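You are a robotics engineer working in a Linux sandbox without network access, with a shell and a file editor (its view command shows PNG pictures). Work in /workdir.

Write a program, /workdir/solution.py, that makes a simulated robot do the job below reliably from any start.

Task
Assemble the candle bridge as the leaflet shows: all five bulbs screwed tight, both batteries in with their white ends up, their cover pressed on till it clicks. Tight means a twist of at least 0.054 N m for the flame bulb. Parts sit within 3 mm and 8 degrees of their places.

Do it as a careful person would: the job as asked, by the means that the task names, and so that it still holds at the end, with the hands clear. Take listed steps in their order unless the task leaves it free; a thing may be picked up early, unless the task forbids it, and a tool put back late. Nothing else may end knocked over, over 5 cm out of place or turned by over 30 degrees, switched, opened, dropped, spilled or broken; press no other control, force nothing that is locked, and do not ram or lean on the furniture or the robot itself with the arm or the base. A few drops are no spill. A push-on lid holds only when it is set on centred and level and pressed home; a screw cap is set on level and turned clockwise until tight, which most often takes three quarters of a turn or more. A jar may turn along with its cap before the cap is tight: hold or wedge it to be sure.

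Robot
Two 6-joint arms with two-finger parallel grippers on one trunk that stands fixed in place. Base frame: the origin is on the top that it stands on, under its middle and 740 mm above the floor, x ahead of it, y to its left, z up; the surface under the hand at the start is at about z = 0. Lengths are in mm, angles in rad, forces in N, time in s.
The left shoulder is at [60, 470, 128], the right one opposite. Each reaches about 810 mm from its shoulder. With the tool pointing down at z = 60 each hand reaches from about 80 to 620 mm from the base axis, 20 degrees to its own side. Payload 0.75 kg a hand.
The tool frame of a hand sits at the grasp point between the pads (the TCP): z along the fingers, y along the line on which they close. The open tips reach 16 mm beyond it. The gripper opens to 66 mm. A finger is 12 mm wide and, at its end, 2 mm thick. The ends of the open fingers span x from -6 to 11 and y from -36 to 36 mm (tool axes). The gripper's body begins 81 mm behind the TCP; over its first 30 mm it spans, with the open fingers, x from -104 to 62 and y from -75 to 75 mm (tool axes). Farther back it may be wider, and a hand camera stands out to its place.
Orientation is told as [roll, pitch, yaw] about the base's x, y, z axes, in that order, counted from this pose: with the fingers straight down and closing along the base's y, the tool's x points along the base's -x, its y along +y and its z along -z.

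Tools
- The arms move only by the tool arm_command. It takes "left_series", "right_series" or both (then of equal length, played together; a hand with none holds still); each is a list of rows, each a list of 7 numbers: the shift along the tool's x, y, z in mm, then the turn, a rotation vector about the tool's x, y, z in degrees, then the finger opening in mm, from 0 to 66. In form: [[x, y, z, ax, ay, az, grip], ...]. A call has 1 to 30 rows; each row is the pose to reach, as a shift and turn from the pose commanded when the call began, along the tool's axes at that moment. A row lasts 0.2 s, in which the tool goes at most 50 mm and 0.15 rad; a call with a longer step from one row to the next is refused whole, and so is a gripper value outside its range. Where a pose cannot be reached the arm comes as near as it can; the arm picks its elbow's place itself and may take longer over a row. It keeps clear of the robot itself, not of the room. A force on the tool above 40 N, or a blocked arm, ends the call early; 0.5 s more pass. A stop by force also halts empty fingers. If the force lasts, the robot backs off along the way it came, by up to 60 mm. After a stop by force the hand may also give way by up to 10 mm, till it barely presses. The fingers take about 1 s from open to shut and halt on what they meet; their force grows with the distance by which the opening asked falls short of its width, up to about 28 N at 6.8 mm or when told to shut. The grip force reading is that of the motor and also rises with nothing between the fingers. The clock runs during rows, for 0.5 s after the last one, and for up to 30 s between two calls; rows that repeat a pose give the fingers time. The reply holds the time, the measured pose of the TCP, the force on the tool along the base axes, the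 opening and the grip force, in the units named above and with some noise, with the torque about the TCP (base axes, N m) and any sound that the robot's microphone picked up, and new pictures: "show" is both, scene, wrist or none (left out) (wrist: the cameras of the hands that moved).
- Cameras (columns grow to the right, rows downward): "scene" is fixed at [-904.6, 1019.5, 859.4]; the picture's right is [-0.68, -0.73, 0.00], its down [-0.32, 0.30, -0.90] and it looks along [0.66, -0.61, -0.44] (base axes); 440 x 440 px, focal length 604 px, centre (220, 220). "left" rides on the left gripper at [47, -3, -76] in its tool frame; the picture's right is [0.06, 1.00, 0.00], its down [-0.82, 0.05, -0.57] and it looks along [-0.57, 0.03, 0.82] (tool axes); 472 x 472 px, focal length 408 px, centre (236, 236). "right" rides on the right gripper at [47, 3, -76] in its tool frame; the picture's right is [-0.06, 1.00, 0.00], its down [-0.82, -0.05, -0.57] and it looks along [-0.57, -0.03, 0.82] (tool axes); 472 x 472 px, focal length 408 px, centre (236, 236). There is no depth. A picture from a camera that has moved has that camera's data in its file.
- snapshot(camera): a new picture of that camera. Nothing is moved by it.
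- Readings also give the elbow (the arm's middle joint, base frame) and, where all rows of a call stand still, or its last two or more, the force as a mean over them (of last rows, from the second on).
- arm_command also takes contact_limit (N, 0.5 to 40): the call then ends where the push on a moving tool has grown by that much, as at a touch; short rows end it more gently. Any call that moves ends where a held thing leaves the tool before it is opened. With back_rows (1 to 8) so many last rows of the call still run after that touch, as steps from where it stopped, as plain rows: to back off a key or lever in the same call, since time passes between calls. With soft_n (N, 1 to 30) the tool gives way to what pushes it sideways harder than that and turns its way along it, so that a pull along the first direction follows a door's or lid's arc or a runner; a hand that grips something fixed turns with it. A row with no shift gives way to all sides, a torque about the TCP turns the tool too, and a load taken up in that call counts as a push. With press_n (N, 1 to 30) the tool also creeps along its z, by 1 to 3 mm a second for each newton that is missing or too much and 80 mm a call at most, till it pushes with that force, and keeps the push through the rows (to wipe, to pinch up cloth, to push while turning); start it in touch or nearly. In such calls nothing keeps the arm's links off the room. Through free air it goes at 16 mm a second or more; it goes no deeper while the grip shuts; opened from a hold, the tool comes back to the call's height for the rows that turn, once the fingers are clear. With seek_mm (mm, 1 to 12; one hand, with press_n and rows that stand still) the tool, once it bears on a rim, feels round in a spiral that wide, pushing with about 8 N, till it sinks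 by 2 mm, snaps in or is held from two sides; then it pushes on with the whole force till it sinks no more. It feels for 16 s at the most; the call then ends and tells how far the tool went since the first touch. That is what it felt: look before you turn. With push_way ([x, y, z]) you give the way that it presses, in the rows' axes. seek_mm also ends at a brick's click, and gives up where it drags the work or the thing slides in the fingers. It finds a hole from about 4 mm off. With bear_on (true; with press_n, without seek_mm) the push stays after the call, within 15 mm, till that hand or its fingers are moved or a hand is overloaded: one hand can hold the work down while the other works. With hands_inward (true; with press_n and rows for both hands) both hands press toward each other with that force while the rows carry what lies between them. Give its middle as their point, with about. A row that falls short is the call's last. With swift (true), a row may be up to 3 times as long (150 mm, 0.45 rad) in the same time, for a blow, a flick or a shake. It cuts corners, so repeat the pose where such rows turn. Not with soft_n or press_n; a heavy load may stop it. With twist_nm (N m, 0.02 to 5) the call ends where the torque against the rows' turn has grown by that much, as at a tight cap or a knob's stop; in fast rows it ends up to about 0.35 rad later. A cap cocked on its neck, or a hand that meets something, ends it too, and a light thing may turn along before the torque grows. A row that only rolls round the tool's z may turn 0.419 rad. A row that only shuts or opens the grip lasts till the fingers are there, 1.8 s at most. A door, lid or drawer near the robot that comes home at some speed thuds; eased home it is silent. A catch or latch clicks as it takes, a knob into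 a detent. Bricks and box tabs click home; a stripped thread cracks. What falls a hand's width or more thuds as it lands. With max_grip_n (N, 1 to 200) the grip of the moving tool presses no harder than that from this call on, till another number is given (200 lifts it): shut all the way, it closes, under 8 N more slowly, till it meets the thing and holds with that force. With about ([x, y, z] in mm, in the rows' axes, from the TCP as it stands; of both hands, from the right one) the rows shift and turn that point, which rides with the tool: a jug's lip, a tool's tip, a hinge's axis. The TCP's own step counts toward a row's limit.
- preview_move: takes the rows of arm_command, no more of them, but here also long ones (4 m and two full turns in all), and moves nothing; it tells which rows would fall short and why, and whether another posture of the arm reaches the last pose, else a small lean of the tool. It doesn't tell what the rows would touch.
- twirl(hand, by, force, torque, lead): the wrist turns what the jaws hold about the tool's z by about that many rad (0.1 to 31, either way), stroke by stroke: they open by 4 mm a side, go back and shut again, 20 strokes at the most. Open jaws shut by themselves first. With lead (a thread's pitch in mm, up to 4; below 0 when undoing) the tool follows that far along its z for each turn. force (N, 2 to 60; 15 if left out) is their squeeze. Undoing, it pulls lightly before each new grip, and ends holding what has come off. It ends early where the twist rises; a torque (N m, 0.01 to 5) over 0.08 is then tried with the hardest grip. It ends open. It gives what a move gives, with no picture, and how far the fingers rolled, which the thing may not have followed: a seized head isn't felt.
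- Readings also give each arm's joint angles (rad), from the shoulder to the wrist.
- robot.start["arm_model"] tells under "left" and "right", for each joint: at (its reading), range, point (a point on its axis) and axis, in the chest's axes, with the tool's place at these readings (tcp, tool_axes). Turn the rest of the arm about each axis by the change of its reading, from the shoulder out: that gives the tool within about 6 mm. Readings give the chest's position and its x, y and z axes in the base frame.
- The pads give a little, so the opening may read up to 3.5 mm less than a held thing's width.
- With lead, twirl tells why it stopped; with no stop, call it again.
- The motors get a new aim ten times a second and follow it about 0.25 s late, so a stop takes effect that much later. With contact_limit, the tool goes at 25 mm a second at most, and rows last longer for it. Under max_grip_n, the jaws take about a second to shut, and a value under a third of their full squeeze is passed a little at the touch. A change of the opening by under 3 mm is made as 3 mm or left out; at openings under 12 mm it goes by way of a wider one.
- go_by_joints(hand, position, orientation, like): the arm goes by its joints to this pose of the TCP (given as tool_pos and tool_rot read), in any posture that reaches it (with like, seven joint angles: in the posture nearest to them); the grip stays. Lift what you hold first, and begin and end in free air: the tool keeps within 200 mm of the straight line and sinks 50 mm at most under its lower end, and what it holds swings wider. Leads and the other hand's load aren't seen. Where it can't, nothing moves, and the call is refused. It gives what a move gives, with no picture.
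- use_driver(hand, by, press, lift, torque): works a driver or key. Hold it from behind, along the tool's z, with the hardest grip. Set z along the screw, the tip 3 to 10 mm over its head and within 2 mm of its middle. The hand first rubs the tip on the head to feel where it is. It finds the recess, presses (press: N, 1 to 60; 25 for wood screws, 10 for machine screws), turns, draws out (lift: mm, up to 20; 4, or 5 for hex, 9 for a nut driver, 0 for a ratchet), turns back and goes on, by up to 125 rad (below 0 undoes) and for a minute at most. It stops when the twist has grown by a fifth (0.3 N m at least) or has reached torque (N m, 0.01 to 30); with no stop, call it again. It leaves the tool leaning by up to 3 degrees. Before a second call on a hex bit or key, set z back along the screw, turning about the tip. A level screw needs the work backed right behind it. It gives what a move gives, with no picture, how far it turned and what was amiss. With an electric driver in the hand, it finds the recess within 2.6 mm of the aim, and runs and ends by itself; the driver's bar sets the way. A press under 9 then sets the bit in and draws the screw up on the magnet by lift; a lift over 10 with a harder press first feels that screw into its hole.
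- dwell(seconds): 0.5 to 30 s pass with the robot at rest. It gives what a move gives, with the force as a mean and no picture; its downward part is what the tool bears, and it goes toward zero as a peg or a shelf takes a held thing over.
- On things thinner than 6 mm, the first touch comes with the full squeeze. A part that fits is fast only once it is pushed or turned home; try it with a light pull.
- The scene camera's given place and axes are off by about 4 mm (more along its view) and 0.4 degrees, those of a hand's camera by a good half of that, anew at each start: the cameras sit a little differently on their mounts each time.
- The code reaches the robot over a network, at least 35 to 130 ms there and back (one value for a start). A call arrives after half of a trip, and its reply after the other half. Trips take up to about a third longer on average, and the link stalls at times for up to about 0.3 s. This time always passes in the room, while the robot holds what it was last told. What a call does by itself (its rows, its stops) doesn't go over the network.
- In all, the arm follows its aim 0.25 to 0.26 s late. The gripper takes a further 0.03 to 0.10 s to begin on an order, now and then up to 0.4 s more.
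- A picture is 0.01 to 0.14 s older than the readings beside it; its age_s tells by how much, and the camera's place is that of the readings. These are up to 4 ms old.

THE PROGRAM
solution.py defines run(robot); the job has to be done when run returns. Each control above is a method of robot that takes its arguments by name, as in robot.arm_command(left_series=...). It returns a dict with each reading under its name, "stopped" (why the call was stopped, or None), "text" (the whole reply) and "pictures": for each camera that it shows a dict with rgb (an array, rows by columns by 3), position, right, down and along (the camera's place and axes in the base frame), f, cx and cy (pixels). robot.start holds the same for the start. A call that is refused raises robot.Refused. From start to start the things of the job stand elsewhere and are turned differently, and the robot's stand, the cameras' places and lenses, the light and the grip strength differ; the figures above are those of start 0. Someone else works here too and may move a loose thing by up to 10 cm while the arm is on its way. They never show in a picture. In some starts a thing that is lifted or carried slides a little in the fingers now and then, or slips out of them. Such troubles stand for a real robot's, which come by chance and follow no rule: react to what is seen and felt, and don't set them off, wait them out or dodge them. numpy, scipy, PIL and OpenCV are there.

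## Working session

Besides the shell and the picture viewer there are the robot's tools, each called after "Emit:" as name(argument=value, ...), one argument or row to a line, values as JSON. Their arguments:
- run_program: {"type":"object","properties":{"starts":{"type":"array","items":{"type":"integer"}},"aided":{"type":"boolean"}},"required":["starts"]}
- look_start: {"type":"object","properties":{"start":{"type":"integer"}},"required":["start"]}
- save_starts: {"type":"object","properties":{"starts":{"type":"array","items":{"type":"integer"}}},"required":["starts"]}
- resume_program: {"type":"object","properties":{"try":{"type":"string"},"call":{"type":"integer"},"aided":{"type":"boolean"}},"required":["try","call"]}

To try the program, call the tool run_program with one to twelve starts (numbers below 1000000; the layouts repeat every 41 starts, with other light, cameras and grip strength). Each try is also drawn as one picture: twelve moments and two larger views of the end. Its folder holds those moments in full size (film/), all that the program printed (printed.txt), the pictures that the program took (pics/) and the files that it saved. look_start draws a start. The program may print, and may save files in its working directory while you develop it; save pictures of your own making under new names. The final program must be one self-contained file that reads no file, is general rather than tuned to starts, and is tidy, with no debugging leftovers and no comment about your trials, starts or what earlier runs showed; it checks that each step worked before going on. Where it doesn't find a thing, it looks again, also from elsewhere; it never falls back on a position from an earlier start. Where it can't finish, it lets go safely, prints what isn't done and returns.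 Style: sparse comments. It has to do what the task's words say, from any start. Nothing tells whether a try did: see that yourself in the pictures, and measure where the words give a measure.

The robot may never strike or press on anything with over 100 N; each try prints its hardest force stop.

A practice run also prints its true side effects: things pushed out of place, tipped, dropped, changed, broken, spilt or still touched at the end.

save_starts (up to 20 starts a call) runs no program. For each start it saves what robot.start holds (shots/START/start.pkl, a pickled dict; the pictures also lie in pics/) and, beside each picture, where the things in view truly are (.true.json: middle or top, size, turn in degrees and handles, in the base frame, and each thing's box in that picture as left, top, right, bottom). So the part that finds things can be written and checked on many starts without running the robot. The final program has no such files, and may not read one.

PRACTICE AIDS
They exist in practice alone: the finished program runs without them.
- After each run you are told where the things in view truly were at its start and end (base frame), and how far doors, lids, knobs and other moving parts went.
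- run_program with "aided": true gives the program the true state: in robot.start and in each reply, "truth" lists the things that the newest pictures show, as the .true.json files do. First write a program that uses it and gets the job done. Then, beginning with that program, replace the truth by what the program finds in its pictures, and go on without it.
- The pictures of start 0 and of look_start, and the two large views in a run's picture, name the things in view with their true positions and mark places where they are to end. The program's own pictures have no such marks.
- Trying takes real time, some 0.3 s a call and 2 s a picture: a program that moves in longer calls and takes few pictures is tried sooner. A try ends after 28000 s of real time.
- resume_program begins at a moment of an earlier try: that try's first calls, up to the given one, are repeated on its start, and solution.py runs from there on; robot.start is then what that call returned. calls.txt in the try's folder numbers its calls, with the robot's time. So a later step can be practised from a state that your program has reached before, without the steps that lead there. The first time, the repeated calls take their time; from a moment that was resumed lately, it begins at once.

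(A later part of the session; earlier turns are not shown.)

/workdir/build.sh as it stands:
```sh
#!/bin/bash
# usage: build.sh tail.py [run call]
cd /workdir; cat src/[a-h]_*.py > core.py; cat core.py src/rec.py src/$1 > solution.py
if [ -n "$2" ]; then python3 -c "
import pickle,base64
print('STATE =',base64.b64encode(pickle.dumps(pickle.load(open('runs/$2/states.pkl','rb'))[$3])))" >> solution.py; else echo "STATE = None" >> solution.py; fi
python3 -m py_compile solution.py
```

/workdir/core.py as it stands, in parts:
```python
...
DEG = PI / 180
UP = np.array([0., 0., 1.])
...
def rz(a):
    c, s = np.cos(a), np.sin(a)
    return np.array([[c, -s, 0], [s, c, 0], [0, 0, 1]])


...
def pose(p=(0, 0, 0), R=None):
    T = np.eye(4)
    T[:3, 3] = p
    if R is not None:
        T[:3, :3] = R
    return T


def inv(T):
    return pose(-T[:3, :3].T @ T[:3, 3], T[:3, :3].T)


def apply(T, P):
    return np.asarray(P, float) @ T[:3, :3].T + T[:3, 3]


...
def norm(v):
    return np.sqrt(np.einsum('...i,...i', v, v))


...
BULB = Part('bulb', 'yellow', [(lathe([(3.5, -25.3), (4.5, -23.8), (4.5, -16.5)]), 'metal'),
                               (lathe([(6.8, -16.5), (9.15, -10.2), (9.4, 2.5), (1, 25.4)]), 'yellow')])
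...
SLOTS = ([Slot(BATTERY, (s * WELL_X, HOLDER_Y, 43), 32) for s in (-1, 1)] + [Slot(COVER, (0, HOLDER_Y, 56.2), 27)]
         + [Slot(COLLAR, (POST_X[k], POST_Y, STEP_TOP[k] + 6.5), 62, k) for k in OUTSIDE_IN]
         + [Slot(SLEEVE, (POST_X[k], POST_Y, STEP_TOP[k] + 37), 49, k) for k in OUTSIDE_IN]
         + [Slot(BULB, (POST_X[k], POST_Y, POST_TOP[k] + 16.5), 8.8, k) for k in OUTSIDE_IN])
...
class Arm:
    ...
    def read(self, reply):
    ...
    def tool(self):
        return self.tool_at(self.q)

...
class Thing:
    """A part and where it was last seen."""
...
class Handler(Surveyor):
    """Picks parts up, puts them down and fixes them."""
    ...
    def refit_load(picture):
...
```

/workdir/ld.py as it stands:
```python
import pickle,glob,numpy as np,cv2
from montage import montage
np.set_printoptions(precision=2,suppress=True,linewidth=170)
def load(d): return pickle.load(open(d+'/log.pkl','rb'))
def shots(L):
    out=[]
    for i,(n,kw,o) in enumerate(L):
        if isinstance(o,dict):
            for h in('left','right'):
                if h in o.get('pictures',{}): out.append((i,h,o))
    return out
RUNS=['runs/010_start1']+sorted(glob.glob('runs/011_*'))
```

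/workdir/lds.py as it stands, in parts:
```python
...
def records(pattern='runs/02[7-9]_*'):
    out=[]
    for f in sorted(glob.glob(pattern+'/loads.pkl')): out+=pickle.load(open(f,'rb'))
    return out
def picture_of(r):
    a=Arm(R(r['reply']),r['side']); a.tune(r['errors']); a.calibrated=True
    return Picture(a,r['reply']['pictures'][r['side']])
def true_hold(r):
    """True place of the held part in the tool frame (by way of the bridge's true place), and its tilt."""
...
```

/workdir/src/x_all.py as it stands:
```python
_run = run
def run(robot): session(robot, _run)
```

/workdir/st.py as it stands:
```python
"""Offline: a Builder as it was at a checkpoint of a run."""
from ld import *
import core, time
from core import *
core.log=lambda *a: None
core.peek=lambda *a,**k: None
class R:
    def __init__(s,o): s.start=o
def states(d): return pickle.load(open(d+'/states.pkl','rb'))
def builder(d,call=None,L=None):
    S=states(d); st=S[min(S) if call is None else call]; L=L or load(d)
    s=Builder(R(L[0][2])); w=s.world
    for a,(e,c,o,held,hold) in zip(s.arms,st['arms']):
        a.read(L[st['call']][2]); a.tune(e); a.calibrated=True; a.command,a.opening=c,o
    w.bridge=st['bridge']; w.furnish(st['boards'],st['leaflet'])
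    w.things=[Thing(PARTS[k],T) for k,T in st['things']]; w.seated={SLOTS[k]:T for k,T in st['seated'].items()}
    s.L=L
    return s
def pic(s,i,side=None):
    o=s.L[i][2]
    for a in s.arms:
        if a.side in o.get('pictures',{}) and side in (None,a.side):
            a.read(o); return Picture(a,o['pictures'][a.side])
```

```bash
cd /workdir && ./build.sh x_all.py && cat > stat2.py <<'E'
from st import *
import sys
for d in sorted(glob.glob('runs/027_start*')+glob.glob('runs/025_start*')):
    try: L=load(d); S=states(d)
    except Exception: continue
    if not S: continue
    s=builder(d,L=L); A={a.side:a for a in s.arms}
    for i,(n,kw,o) in enumerate(L):
        if not isinstance(o,dict) or not o.get('pictures') or i==0: continue
        h='left' if 'left_series' in kw else 'right'; a=A[h]
        if not 15<o[h+'_grip_width']<20: continue
        tr=o.get('truth',[]); br=[t for t in tr if t['name']=='candle bridge']
        a.read(o); T0=a.tool
        bs=[t for t in tr if t['name']=='flame bulb' and norm(np.array(t['centre'])-T0[:3,3])<15]
        if not br or not bs: continue
        B=pose((*br[0]['centre'][:2],br[0]['centre'][2]-64),rz(br[0]['yaw']*DEG)); c=np.array(bs[0]['centre'])
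        seats=np.array([apply(B,sl.pose[:3,3]) for sl in SLOTS[13:]]); k=norm(seats-c).argmin(); dd=c-seats[k]
        if norm(dd[:2])>8 or not 17<dd[2]<33: continue
        out=[]
        for j in range(i+1,i+7):
            o2=L[j][2]
            if o2.get('pictures'):
                a.read(o2); b2=[t for t in o2['truth'] if t['name']=='flame bulb' and norm(np.array(t['centre'])-a.tool[:3,3])<15]
                out.append('| next true z %.0f, kin %.1f'%(b2[0]['centre'][2]-seats[k][2],apply(a.tool@inv(T0),c)[2]-seats[k][2]) if b2 else ''); break
            a.read(o2); p=apply(a.tool@inv(T0),c-UP*25)+UP*25-seats[k]
            if j>i+2 and p[2]<12: out.append('(%.1f %.1f %.1f)'%tuple(p))
        print(d[5:],i,h[0],13+k,'tilt',bs[0]['tilt'],*out)
E
python3 stat2.py | cut -c1-150
```

```text
025_start1 386 r 13 tilt 0 (0.2 -0.2 4.6) (0.4 -0.1 4.5) (12.0 7.0 4.0) (14.4 3.1 3.8)
025_start1 441 r 14 tilt 0 (-0.7 0.4 4.8) (-0.6 0.5 4.8) (7.9 9.5 4.3) (11.4 6.2 4.1)
025_start1 564 r 16 tilt 0 (0.7 -0.0 5.3) (0.7 -0.1 5.1) (10.1 6.4 4.6) (12.2 3.3 4.3)
025_start1 618 r 17 tilt 3 (-1.1 1.6 5.0) 
025_start20 488 r 13 tilt 0 (-0.4 1.2 5.6) (-0.6 0.9 3.9) (-0.4 -11.2 2.9) (-4.4 -11.1 2.7)
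025_start20 607 r 15 tilt 1 (0.2 0.2 4.4) (-0.0 0.3 4.4) (-0.6 -10.5 3.6) (-4.3 -10.2 3.5)
025_start20 720 r 17 tilt 1 (-0.5 -0.4 5.8) (-0.6 -0.7 4.3) (-1.8 -9.2 3.8) (-4.6 -8.9 3.6)
025_start6 426 r 15 tilt 0 (0.1 0.4 5.2) (0.1 0.5 5.1) (-13.6 -0.6 4.6) (-13.7 3.7 4.4)
025_start6 480 r 16 tilt 0 (-0.3 0.2 5.0) (-0.4 0.4 5.0) (-13.8 1.2 4.1) (-13.4 5.5 3.9)
025_start6 532 r 17 tilt 0 (-0.2 -0.6 5.2) (-0.2 -0.8 5.0) (-13.3 -0.7 4.2) (-13.4 3.5 4.0)
025_start7 431 r 15 tilt 0 (-0.4 -0.1 4.3) (-0.5 -0.1 4.4) (4.8 4.0 3.7) (6.1 2.2 3.5)
025_start7 485 r 16 tilt 0 (0.0 -0.1 4.6) (-0.0 -0.2 4.6) (4.6 3.4 3.8) (5.7 1.6 3.6)
025_start7 537 r 17 tilt 3 (-0.9 0.3 4.9) | next true z 4, kin 4.9
025_start9 302 r 13 tilt 0 (0.7 -0.0 4.3) (0.7 -0.1 4.2) (8.3 -8.0 3.4) (5.7 -10.4 3.1)
025_start9 353 r 14 tilt 0 (-0.5 -0.1 4.5) (-0.5 0.0 4.5) (6.6 -6.4 3.8) (5.9 -7.7 3.7)
025_start9 427 r 15 tilt 0 (-0.2 0.2 4.7) (-0.2 0.1 4.6) (6.4 -6.9 3.7) (4.1 -9.0 3.6)
025_start9 484 r 16 tilt 1 (-0.2 1.1 4.7) (-0.2 1.1 4.6) (6.3 -5.9 4.0) (3.9 -7.9 3.7)
025_start9 538 r 17 tilt 0 (-1.3 0.0 4.4) (-1.3 -0.0 4.5) (6.5 -6.6 3.7) (4.2 -9.2 3.4)
027_start10 348 r 14 tilt 0 (0.2 -0.6 4.6) (0.3 -0.4 4.6) (13.4 4.6 4.2) (15.7 -0.2 3.9)
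027_start11 392 r 14 tilt 0 (-1.2 -0.1 4.9) | next true z 4, kin 4.9
027_start11 464 r 15 tilt 1 (-0.3 0.1 4.8) (-0.2 0.2 4.9) (3.7 -3.2 3.9) (2.7 -4.4 3.8)
027_start11 516 r 16 tilt 1 (-0.1 0.0 4.2) (-0.1 -0.0 4.2) (4.5 -4.1 3.3) (3.2 -5.6 3.1)
027_start12 372 r 14 tilt 0 (-0.3 0.2 5.3) (-0.5 -0.3 4.3) (-0.4 -0.4 4.3) (-5.8 2.8 3.6)
027_start12 441 r 15 tilt 0 (0.8 -0.6 4.8) (0.7 -0.7 4.8) (-5.5 3.2 3.7) (-4.1 5.4 3.4)
027_start12 495 r 16 tilt 1 (-0.8 -0.3 4.6) | next true z 4, kin 4.6
027_start13 399 r 14 tilt 0 (-0.0 0.1 5.2) (-0.0 -0.0 5.3) (-0.9 1.6 4.3) (0.1 1.7 4.1)
027_start14 417 r 14 tilt 0 (-0.2 -1.2 5.1) | next true z 4, kin 5.1
027_start14 542 r 16 tilt 1 (-0.7 -0.7 4.7) | next true z 4, kin 4.7
027_start14 600 r 17 tilt 1 (0.9 0.0 4.8) | next true z 4, kin 4.9
027_start14 606 r 17 tilt 6 (0.2 1.2 5.2) (0.3 1.3 5.0) | next true z 24, kin 23.9
027_start14 612 r 17 tilt 6 (3.4 4.9 9.2) (3.8 5.4 9.0) | next true z 22, kin 21.5
027_start14 618 r 17 tilt 2 (-0.9 -1.1 4.9) | next true z 4, kin 4.8
027_start14 630 r 17 tilt 1 (0.3 0.5 5.3) | next true z 4, kin 5.3
027_start15 490 r 15 tilt 0 (-0.4 0.7 5.1) (-0.6 0.6 5.1) (1.8 1.9 4.4) (2.2 1.2 4.3)
027_start15 541 r 16 tilt 0 (0.7 -1.1 5.2) (0.7 -1.2 5.2) (0.7 0.8 4.4) (1.4 0.8 4.2)
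027_start15 594 r 17 tilt 12 (1.0 -0.9 9.6) (1.1 0.7 8.7) | next true z 8, kin 8.6
027_start15 601 r 17 tilt 14 (1.1 -0.6 8.9) | next true z 8, kin 8.8
027_start15 607 r 17 tilt 16 (1.4 -1.7 8.9) (1.8 -0.5 8.6) | next true z 8, kin 8.6
027_start15 614 r 17 tilt 19 (-3.5 2.7 7.1) (-4.3 4.5 6.1) | next true z 22, kin 22.0
027_start15 620 r 17 tilt 22 (-2.5 2.6 6.8) (-5.1 4.4 5.5) | next true z 6, kin 5.0
027_start15 627 r 17 tilt 30 (-1.7 0.0 8.7) (-2.0 1.3 6.9) | next true z 6, kin 6.2
027_start16 326 r 13 tilt 0 (0.6 -0.1 6.2) (0.7 0.1 4.6) (0.7 0.1 4.6) (1.9 3.1 3.9)
027_start16 380 r 14 tilt 0 (0.1 0.0 4.8) (0.1 0.0 4.8) (1.9 2.7 4.1) (3.6 2.5 3.9)
027_start16 447 r 15 tilt 0 (0.2 -0.1 4.2) (0.2 -0.1 4.2) (2.8 4.1 3.4) (4.2 3.3 3.3)
027_start16 514 r 16 tilt 2 (-0.3 0.9 5.0) (-0.5 1.1 4.9) | next true z 24, kin 23.1
027_start16 520 r 16 tilt 1 (0.3 0.3 5.3) (0.2 0.4 5.3) | next true z 22, kin 23.9
027_start16 601 r 17 tilt 2 (-0.3 0.7 5.2) (-0.4 0.9 5.0) | next true z 24, kin 23.7
027_start16 607 r 17 tilt 0 (0.8 -0.4 4.9) | next true z 4, kin 4.9
027_start3 405 r 15 tilt 0 (-0.2 -0.4 5.0) (-0.1 -0.4 4.9) (-7.1 -6.2 4.0) (-9.0 -3.9 3.9)
027_start3 455 r 16 tilt 1 (-0.2 1.3 4.5) | next true z 4, kin 4.5
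027_start3 535 r 17 tilt 5 (0.8 0.3 8.9) (0.2 -0.3 5.1) | next true z 4, kin 5.1
```

```bash
cd /workdir && cat tl.py lds.py | head -70; time python3 tl.py bulb 2>&1 | tail -15 | cut -c1-170
```

```text
from lds import *
import sys
Rr=records(); S=[]
for i,r in enumerate(Rr):
    if r['part'] not in sys.argv[1:]: continue
    t=true_hold(r); p=picture_of(r); a=p.arm; a.held=Thing(PT[r['part']],pose()); a.hold=r['prior'].copy()
    sc=[]; core.log=lambda *x: sc.append(x)
    try: Handler.refit_load(p)
    except Trouble as e: print(i,e)
    s=float(sc[0][0].split()[1]); d=difference(a.hold,r['prior']); W=r['tool']@a.hold; S.append(s)
    if s<.7 or norm(d[:3])>2 or norm(d[3:])>.07 or (t and 2.6<norm(a.hold[:3,3]-t[0])<12):
        print(i,r['part'],r['run'][9:],r['call'],'lean %.0f'%(r['lean']/DEG),'sc',s,sc[0][1],'moved',d[:3].round(1),'%.0f'%(d[4]/DEG),'fit-true',t and (a.hold[:3,3]-t[0]).round(1),'tilt %.0f'%(np.arccos(abs(W[2,2]))/DEG),t and t[1])
print(len(S),np.mean(S))
from st import *
KN={'battery':'battery','cover':'battery cover','collar':'candle collar','sleeve':'candle sleeve','bulb':'flame bulb'}
PT={p.name:p for p in PARTS}
def records(pattern='runs/02[7-9]_*'):
    out=[]
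    for f in sorted(glob.glob(pattern+'/loads.pkl')): out+=pickle.load(open(f,'rb'))
    return out
def picture_of(r):
    a=Arm(R(r['reply']),r['side']); a.tune(r['errors']); a.calibrated=True
    return Picture(a,r['reply']['pictures'][r['side']])
def true_hold(r):
    """True place of the held part in the tool frame (by way of the bridge's true place), and its tilt."""
    tr=r['reply'].get('truth',[]); W=(r['tool']@r['hold'])[:3,3]
    c=[t for t in tr if t['name']==KN[r['part']] and norm(np.array(t['centre'])-W)<25]
    if not c: return None
    t=min(c,key=lambda t:norm(np.array(t['centre'])-W)); b=[t for t in tr if t['name']=='candle bridge']
    if not b: return None
    off=np.r_[r['bridge'][:2,3]-b[0]['centre'][:2],r['bridge'][2,3]]
    return apply(inv(r['tool']),np.array(t['centre'])+off),t['tilt']
def overlay(p,solids,s=1,hidden=None,draw=True):
    im=cv2.resize(p.rgb[:,:,::-1].astype(np.uint8),None,fx=s,fy=s,interpolation=cv2.INTER_CUBIC)
    X,u,n,own,other=p.contour(solids,p.hidden if hidden is None else hidden,3)
    if len(u) and draw:
      sh,cl=p.edges(u,n,own,other,2.5)
      for a,e,c in zip(u,sh,cl): cv2.circle(im,tuple(np.int32((a*s+(s-1)/2)*16)),14,(0,255,0) if abs(e)<.8 and c>.15 else (255,0,255),-1,16,4)
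    return im
def show(r,T,s=2,rad=110,draw=True,p=None):
    p=p or picture_of(r); im=overlay(p,seen_from(p.arm.mount,PT[r['part']].body,T),s,draw=draw)
    u=np.clip(p.project(apply(inv(p.arm.mount),r['prior'][:3,3])),rad,471-rad).astype(int)*s
    return im[u[1]-rad*s:u[1]+rad*s,u[0]-rad*s:u[0]+rad*s]
251 bulb start15 594 lean 45 sc 0.78 53 moved [-0.4  0.5 -1.2] -13 fit-true [ 0.1  1.  -0.7] tilt 12 12
252 bulb start15 599 lean 45 sc 0.82 54 moved [ 0.2  0.1 -2.1] -15 fit-true [-0.3  0.7  0.1] tilt 15 14
253 bulb start15 601 lean 45 sc 0.74 54 moved [ 0.5  0.1 -2.7] -15 fit-true [-0.1  1.   1.1] tilt 15 14
254 bulb start15 605 lean 45 sc 0.84 53 moved [ 0.7  0.3 -3.4] -15 fit-true [0.6 0.7 0.2] tilt 14 14
255 bulb start15 607 lean 45 sc 0.76 53 moved [ 0.2  0.2 -2.6] -16 fit-true [0.  1.4 0.4] tilt 16 16
256 bulb start15 612 lean 45 sc 0.84 57 moved [ 0.3  0.1 -2.6] -19 fit-true [0.3 0.2 0. ] tilt 18 18
257 bulb start15 614 lean 45 sc 0.77 57 moved [-1.3  0.1 -0.8] -20 fit-true [ 0.3  1.  -0.6] tilt 19 19
258 bulb start15 620 lean 45 sc 0.49 48 moved [-0.6  0.3  1. ] 0 fit-true [-1.5  1.7 -0.9] tilt 0 22
259 bulb start15 625 lean 45 sc 0.42 47 moved [-0.6 -0.1  0.5] -0 fit-true [-2.2  0.7 -0.2] tilt 2 28
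260 bulb start15 627 lean 45 sc 0.45 47 moved [3.4 0.1 1.4] -0 fit-true [-2.8  1.1  0.5] tilt 0 30
261 bulb start15 632 lean 45 sc 0.4 48 moved [-0.3 -0.2  0.4] -0 fit-true [-3.1  1.1  0.1] tilt 1 32
293 bulb start3 350 lean 0 sc 0.69 63 moved [-0.4 -0.1  1. ] 1 fit-true None tilt 0 None
300 bulb start3 520 lean -135 sc 0.81 98 moved [0.1 0.  0.3] 1 fit-true [ 0.9 -0.8 -3.1] tilt 89 91
301 bulb start3 534 lean 38 sc 0.85 46 moved [ 0.3 -0.1 -0.1] 5 fit-true [ 1.7  1.2 -0. ] tilt 5 0
109 0.7711926605504588
real	0m31.467s
user	0m53.944s
sys	0m0.579s
```

```bash
cd /workdir && cat > stat3.py <<'E'
from lds import *
Rr=records(); out=[]
for i,r in enumerate(Rr):
    if r['part']!='bulb': continue
    t=true_hold(r)
    if not t: continue
    p=picture_of(r); a=p.arm; a.held=Thing(BULB,pose()); a.hold=r['prior'].copy()
    try: Handler.refit_load(p)
    except Trouble: continue
    W=r['tool']; e=W[:3,:3]@(a.hold[:3,3]-t[0]); e0=W[:3,:3]@(r['prior'][:3,3]-t[0])
    out.append((r['run'][9:],r['call'],int(r['lean']/DEG),round(e0[2],1),round(e[2],1),round(r['bridge'][2,3],1),round((W@a.hold)[2,3])))
last=None
for o in out:
    print(o[1:],end=' ') if o[0]==last else print('\n'+o[0],o[1:],end=' '); last=o[0]
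E
python3 stat3.py | sed 's/np.float64//g; s/, /,/g; s/[()]/ /g' | tr -s ' '
```

```text
start10 347,0, -1.4 , -1.4 , 1.3 ,161 348,0, 0.4 , 0.3 , 0.2 ,134 355,0, -0.9 , -1.5 , 0.5 ,112 359,0, 0.6 , 0.3 , 0.8 ,133 
start11 391,0, 2.6 , 1.3 , 0.5 ,158 392,0, 0.1 , -0.3 , 1.3 ,134 396,0, 0.1 , 0.3 , 1.2 ,115 463,0, 0.4 , 0.2 , 0.9 ,178 464,0, 0.4 , -0.1 , 0.7 ,151 471,0, 0.1 , 0.3 , 0.7 ,131 515,0, 1.8 , 0.9 , 0.1 ,176 516,0, 1.7 , 1.7 , 0.3 ,152 523,0, 1.5 , 2.3 , -0.0 ,132 
start12 371,0, -0.8 , -0.2 , 0.6 ,160 372,0, 0.7 , 0.6 , 0.4 ,132 380,0, 1.1 , 0.7 , -0.1 ,113 440,0, 0.7 , 0.6 , 0.3 ,177 441,0, 0.4 , 0.7 , 0.5 ,152 448,0, 0.6 , 1.5 , 0.6 ,132 494,0, 0.1 , 0.0 , 0.6 ,179 495,0, 0.9 , 0.7 , 0.2 ,152 499,0, 0.9 , 0.9 , 0.1 ,132 
start13 355,0, -0.2 , 0.7 , 0.8 ,113 398,0, 1.0 , 0.7 , 0.3 ,161 399,0, 0.0 , -0.4 , 0.4 ,133 406,0, 0.1 , 0.7 , 0.4 ,113 423,0, 0.6 , 0.6 , -0.0 ,158 
start14 416,0, -0.4 , -0.6 , 0.1 ,158 417,0, -0.3 , -0.4 , -0.2 ,134 421,0, 0.2 , 0.4 , -0.4 ,113 541,0, 0.5 , 0.5 , 0.5 ,176 542,0, 1.4 , 1.0 , -0.4 ,152 546,0, 1.0 , 0.8 , -0.3 ,132 599,10, -0.0 , 0.9 , 0.1 ,195 600,10, 0.4 , 0.6 , 0.3 ,168 604,10, 1.0 , 3.6 , 0.3 ,153 606,10, 1.4 , 1.6 , 0.3 ,171 612,10, 0.9 , 0.5 , 0.6 ,170 618,10, 2.3 , 1.3 , 0.1 ,167 622,10, 1.6 , 2.1 , 0.2 ,151 624,10, 0.7 , 1.2 , 0.3 ,172 630,10, 0.1 , 0.3 , 0.4 ,170 634,10, 1.2 , 2.8 , 0.3 ,152 
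start15 489,0, 0.5 , 0.6 , 0.4 ,178 490,0, -0.3 , -0.4 , 0.7 ,150 497,0, 0.6 , 0.6 , 0.5 ,131 540,0, -0.4 , -0.0 , 0.4 ,179 541,0, -0.1 , -0.2 , 0.3 ,151 548,0, 0.3 , 0.6 , 0.5 ,131 593,45, 1.6 , 0.6 , 0.2 ,193 594,45, -0.2 , 0.6 , 0.1 ,172 599,45, -2.2 , -0.2 , 0.5 ,153 601,45, -3.6 , -1.0 , 0.5 ,173 605,45, -3.1 , 0.2 , 0.4 ,154 607,45, -2.8 , -0.4 , 0.3 ,172 612,45, -2.3 , 0.1 , 0.4 ,154 614,45, 0.5 , 0.7 , 0.3 ,170 620,45, 1.3 , 0.1 , 0.6 ,167 625,45, -0.1 , -0.8 , 0.2 ,149 627,45, -2.0 , -1.7 , 0.4 ,170 632,45, -0.9 , -1.5 , 0.2 ,149 
start3 404,0, -0.6 , 0.9 , -0.4 ,179 405,0, 0.7 , 1.0 , -0.0 ,150 412,0, 1.6 , 1.7 , -0.2 ,132 454,38, 1.3 , 1.1 , 0.1 ,177 455,38, 2.2 , 1.2 , 0.5 ,151 459,38, 1.3 , 1.5 , 0.4 ,133 520,-135, 1.9 , 1.6 , -0.6 ,40 534,38, 0.8 , 1.1 , -0.6 ,197 535,38, -0.2 , -0.2 , 0.5 ,170 540,38, 0.2 , 0.1 , 0.5 ,150 
```

```bash
cd /workdir && python3 - <<'E'
import glob,re,collections,numpy as np
C=collections.defaultdict(list)
for d in sorted(glob.glob('runs/02[57]_start*')):
    L=open(d+'/dbg.txt').read().splitlines()
    for i,l in enumerate(L):
        if l.startswith('SLOT'): s=int(l.split()[1])
        if re.match(r'\s+down 10',l):
            m=re.match(r'\s+bridge (\S+) (\d+)',L[i-1] if 'peek' not in L[i-1] else L[i-2])
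            if m: C[s].append((int(m[2]),float(m[1])))
for s in sorted(C): print(s,sorted(c for c,_ in C[s]),min(x for _,x in C[s]))
E
grep -B3 -A1 "bridge 0.00" runs/027_start*/dbg.txt | grep -E "peek" | head -5
```

```text
0 [204, 210, 216, 235, 236, 237, 253, 263, 264, 287, 291, 422, 444, 473, 490] 0.72
1 [224, 225, 226, 226, 234, 240, 241, 243, 254, 278, 281, 292, 299, 428] 0.83
2 [625, 636, 636, 637, 650, 651, 654, 668, 678, 689, 694, 699, 700, 702, 720] 0.7
3 [191, 192, 197, 198, 209, 210, 218, 250, 252, 253, 257, 288, 296, 302] 0.82
4 [130, 130, 131, 137, 141, 145, 146, 148, 154, 154, 157, 315, 353] 0.74
5 [161, 191, 268, 281, 282, 295, 311, 334, 343, 671, 685, 697, 705, 718, 729] 0.78
6 [136, 218, 219, 230, 236, 241, 244, 253, 267, 366, 536, 546, 568, 690, 741, 771] 0.6
7 [381, 389, 414, 469, 491, 502, 507, 519, 529, 548, 557, 559, 562] 0.56
8 [137, 144, 150, 171, 185, 206, 209, 209, 213, 227, 232, 242, 256, 270] 0.8
9 [213, 214, 230, 239, 239, 279, 284, 322, 323, 340, 353, 365, 380] 0.73
10 [322, 333, 355, 369, 445, 451, 462, 464, 479, 506, 534, 544, 546] 0.63
11 [205, 334, 334, 379, 382, 406, 408, 418, 426, 435, 442, 548, 554] 0.72
12 [0, 0, 141, 330, 383, 430, 431, 497, 520, 541, 550, 597, 682] 0.0
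13 [471, 493, 505, 513, 520, 521, 522, 529, 543, 544, 596, 614, 620] 0.63
14 [497, 499, 504, 540, 547, 560, 571, 573, 593, 613, 615, 637, 674] 0.58
15 [369, 375, 407, 416, 419, 427, 432, 433, 448, 459, 532] 0.66
16 [406, 421, 437, 442, 451, 465, 477, 480, 490, 493, 529, 545, 561] 0.67
17 [308, 324, 411, 430, 433, 439, 441, 443, 463, 468, 470, 494, 498, 510, 555, 556, 566, 580, 603, 611, 631, 641, 654, 671, 674, 688] 0.68
runs/027_start11/dbg.txt-      peek peek_01_bridge.png
runs/027_start12/dbg.txt-      peek peek_02_bridge.png
runs/027_start12/dbg.txt-      peek peek_03_bridge.png
runs/027_start13/dbg.txt-      peek peek_05_bridge.png
runs/027_start13/dbg.txt-      peek peek_06_bridge.png
```

```bash
cd /workdir && python3 -c "
import cv2,numpy as np
ims=[cv2.resize(cv2.imread(f),None,fx=.7,fy=.7) for f in ['runs/027_start11/peek_01_bridge.png','runs/027_start12/peek_03_bridge.png','runs/027_start13/peek_06_bridge.png']]
cv2.imwrite('v.png',np.hstack(ims))"
```

```text
(no output)
```

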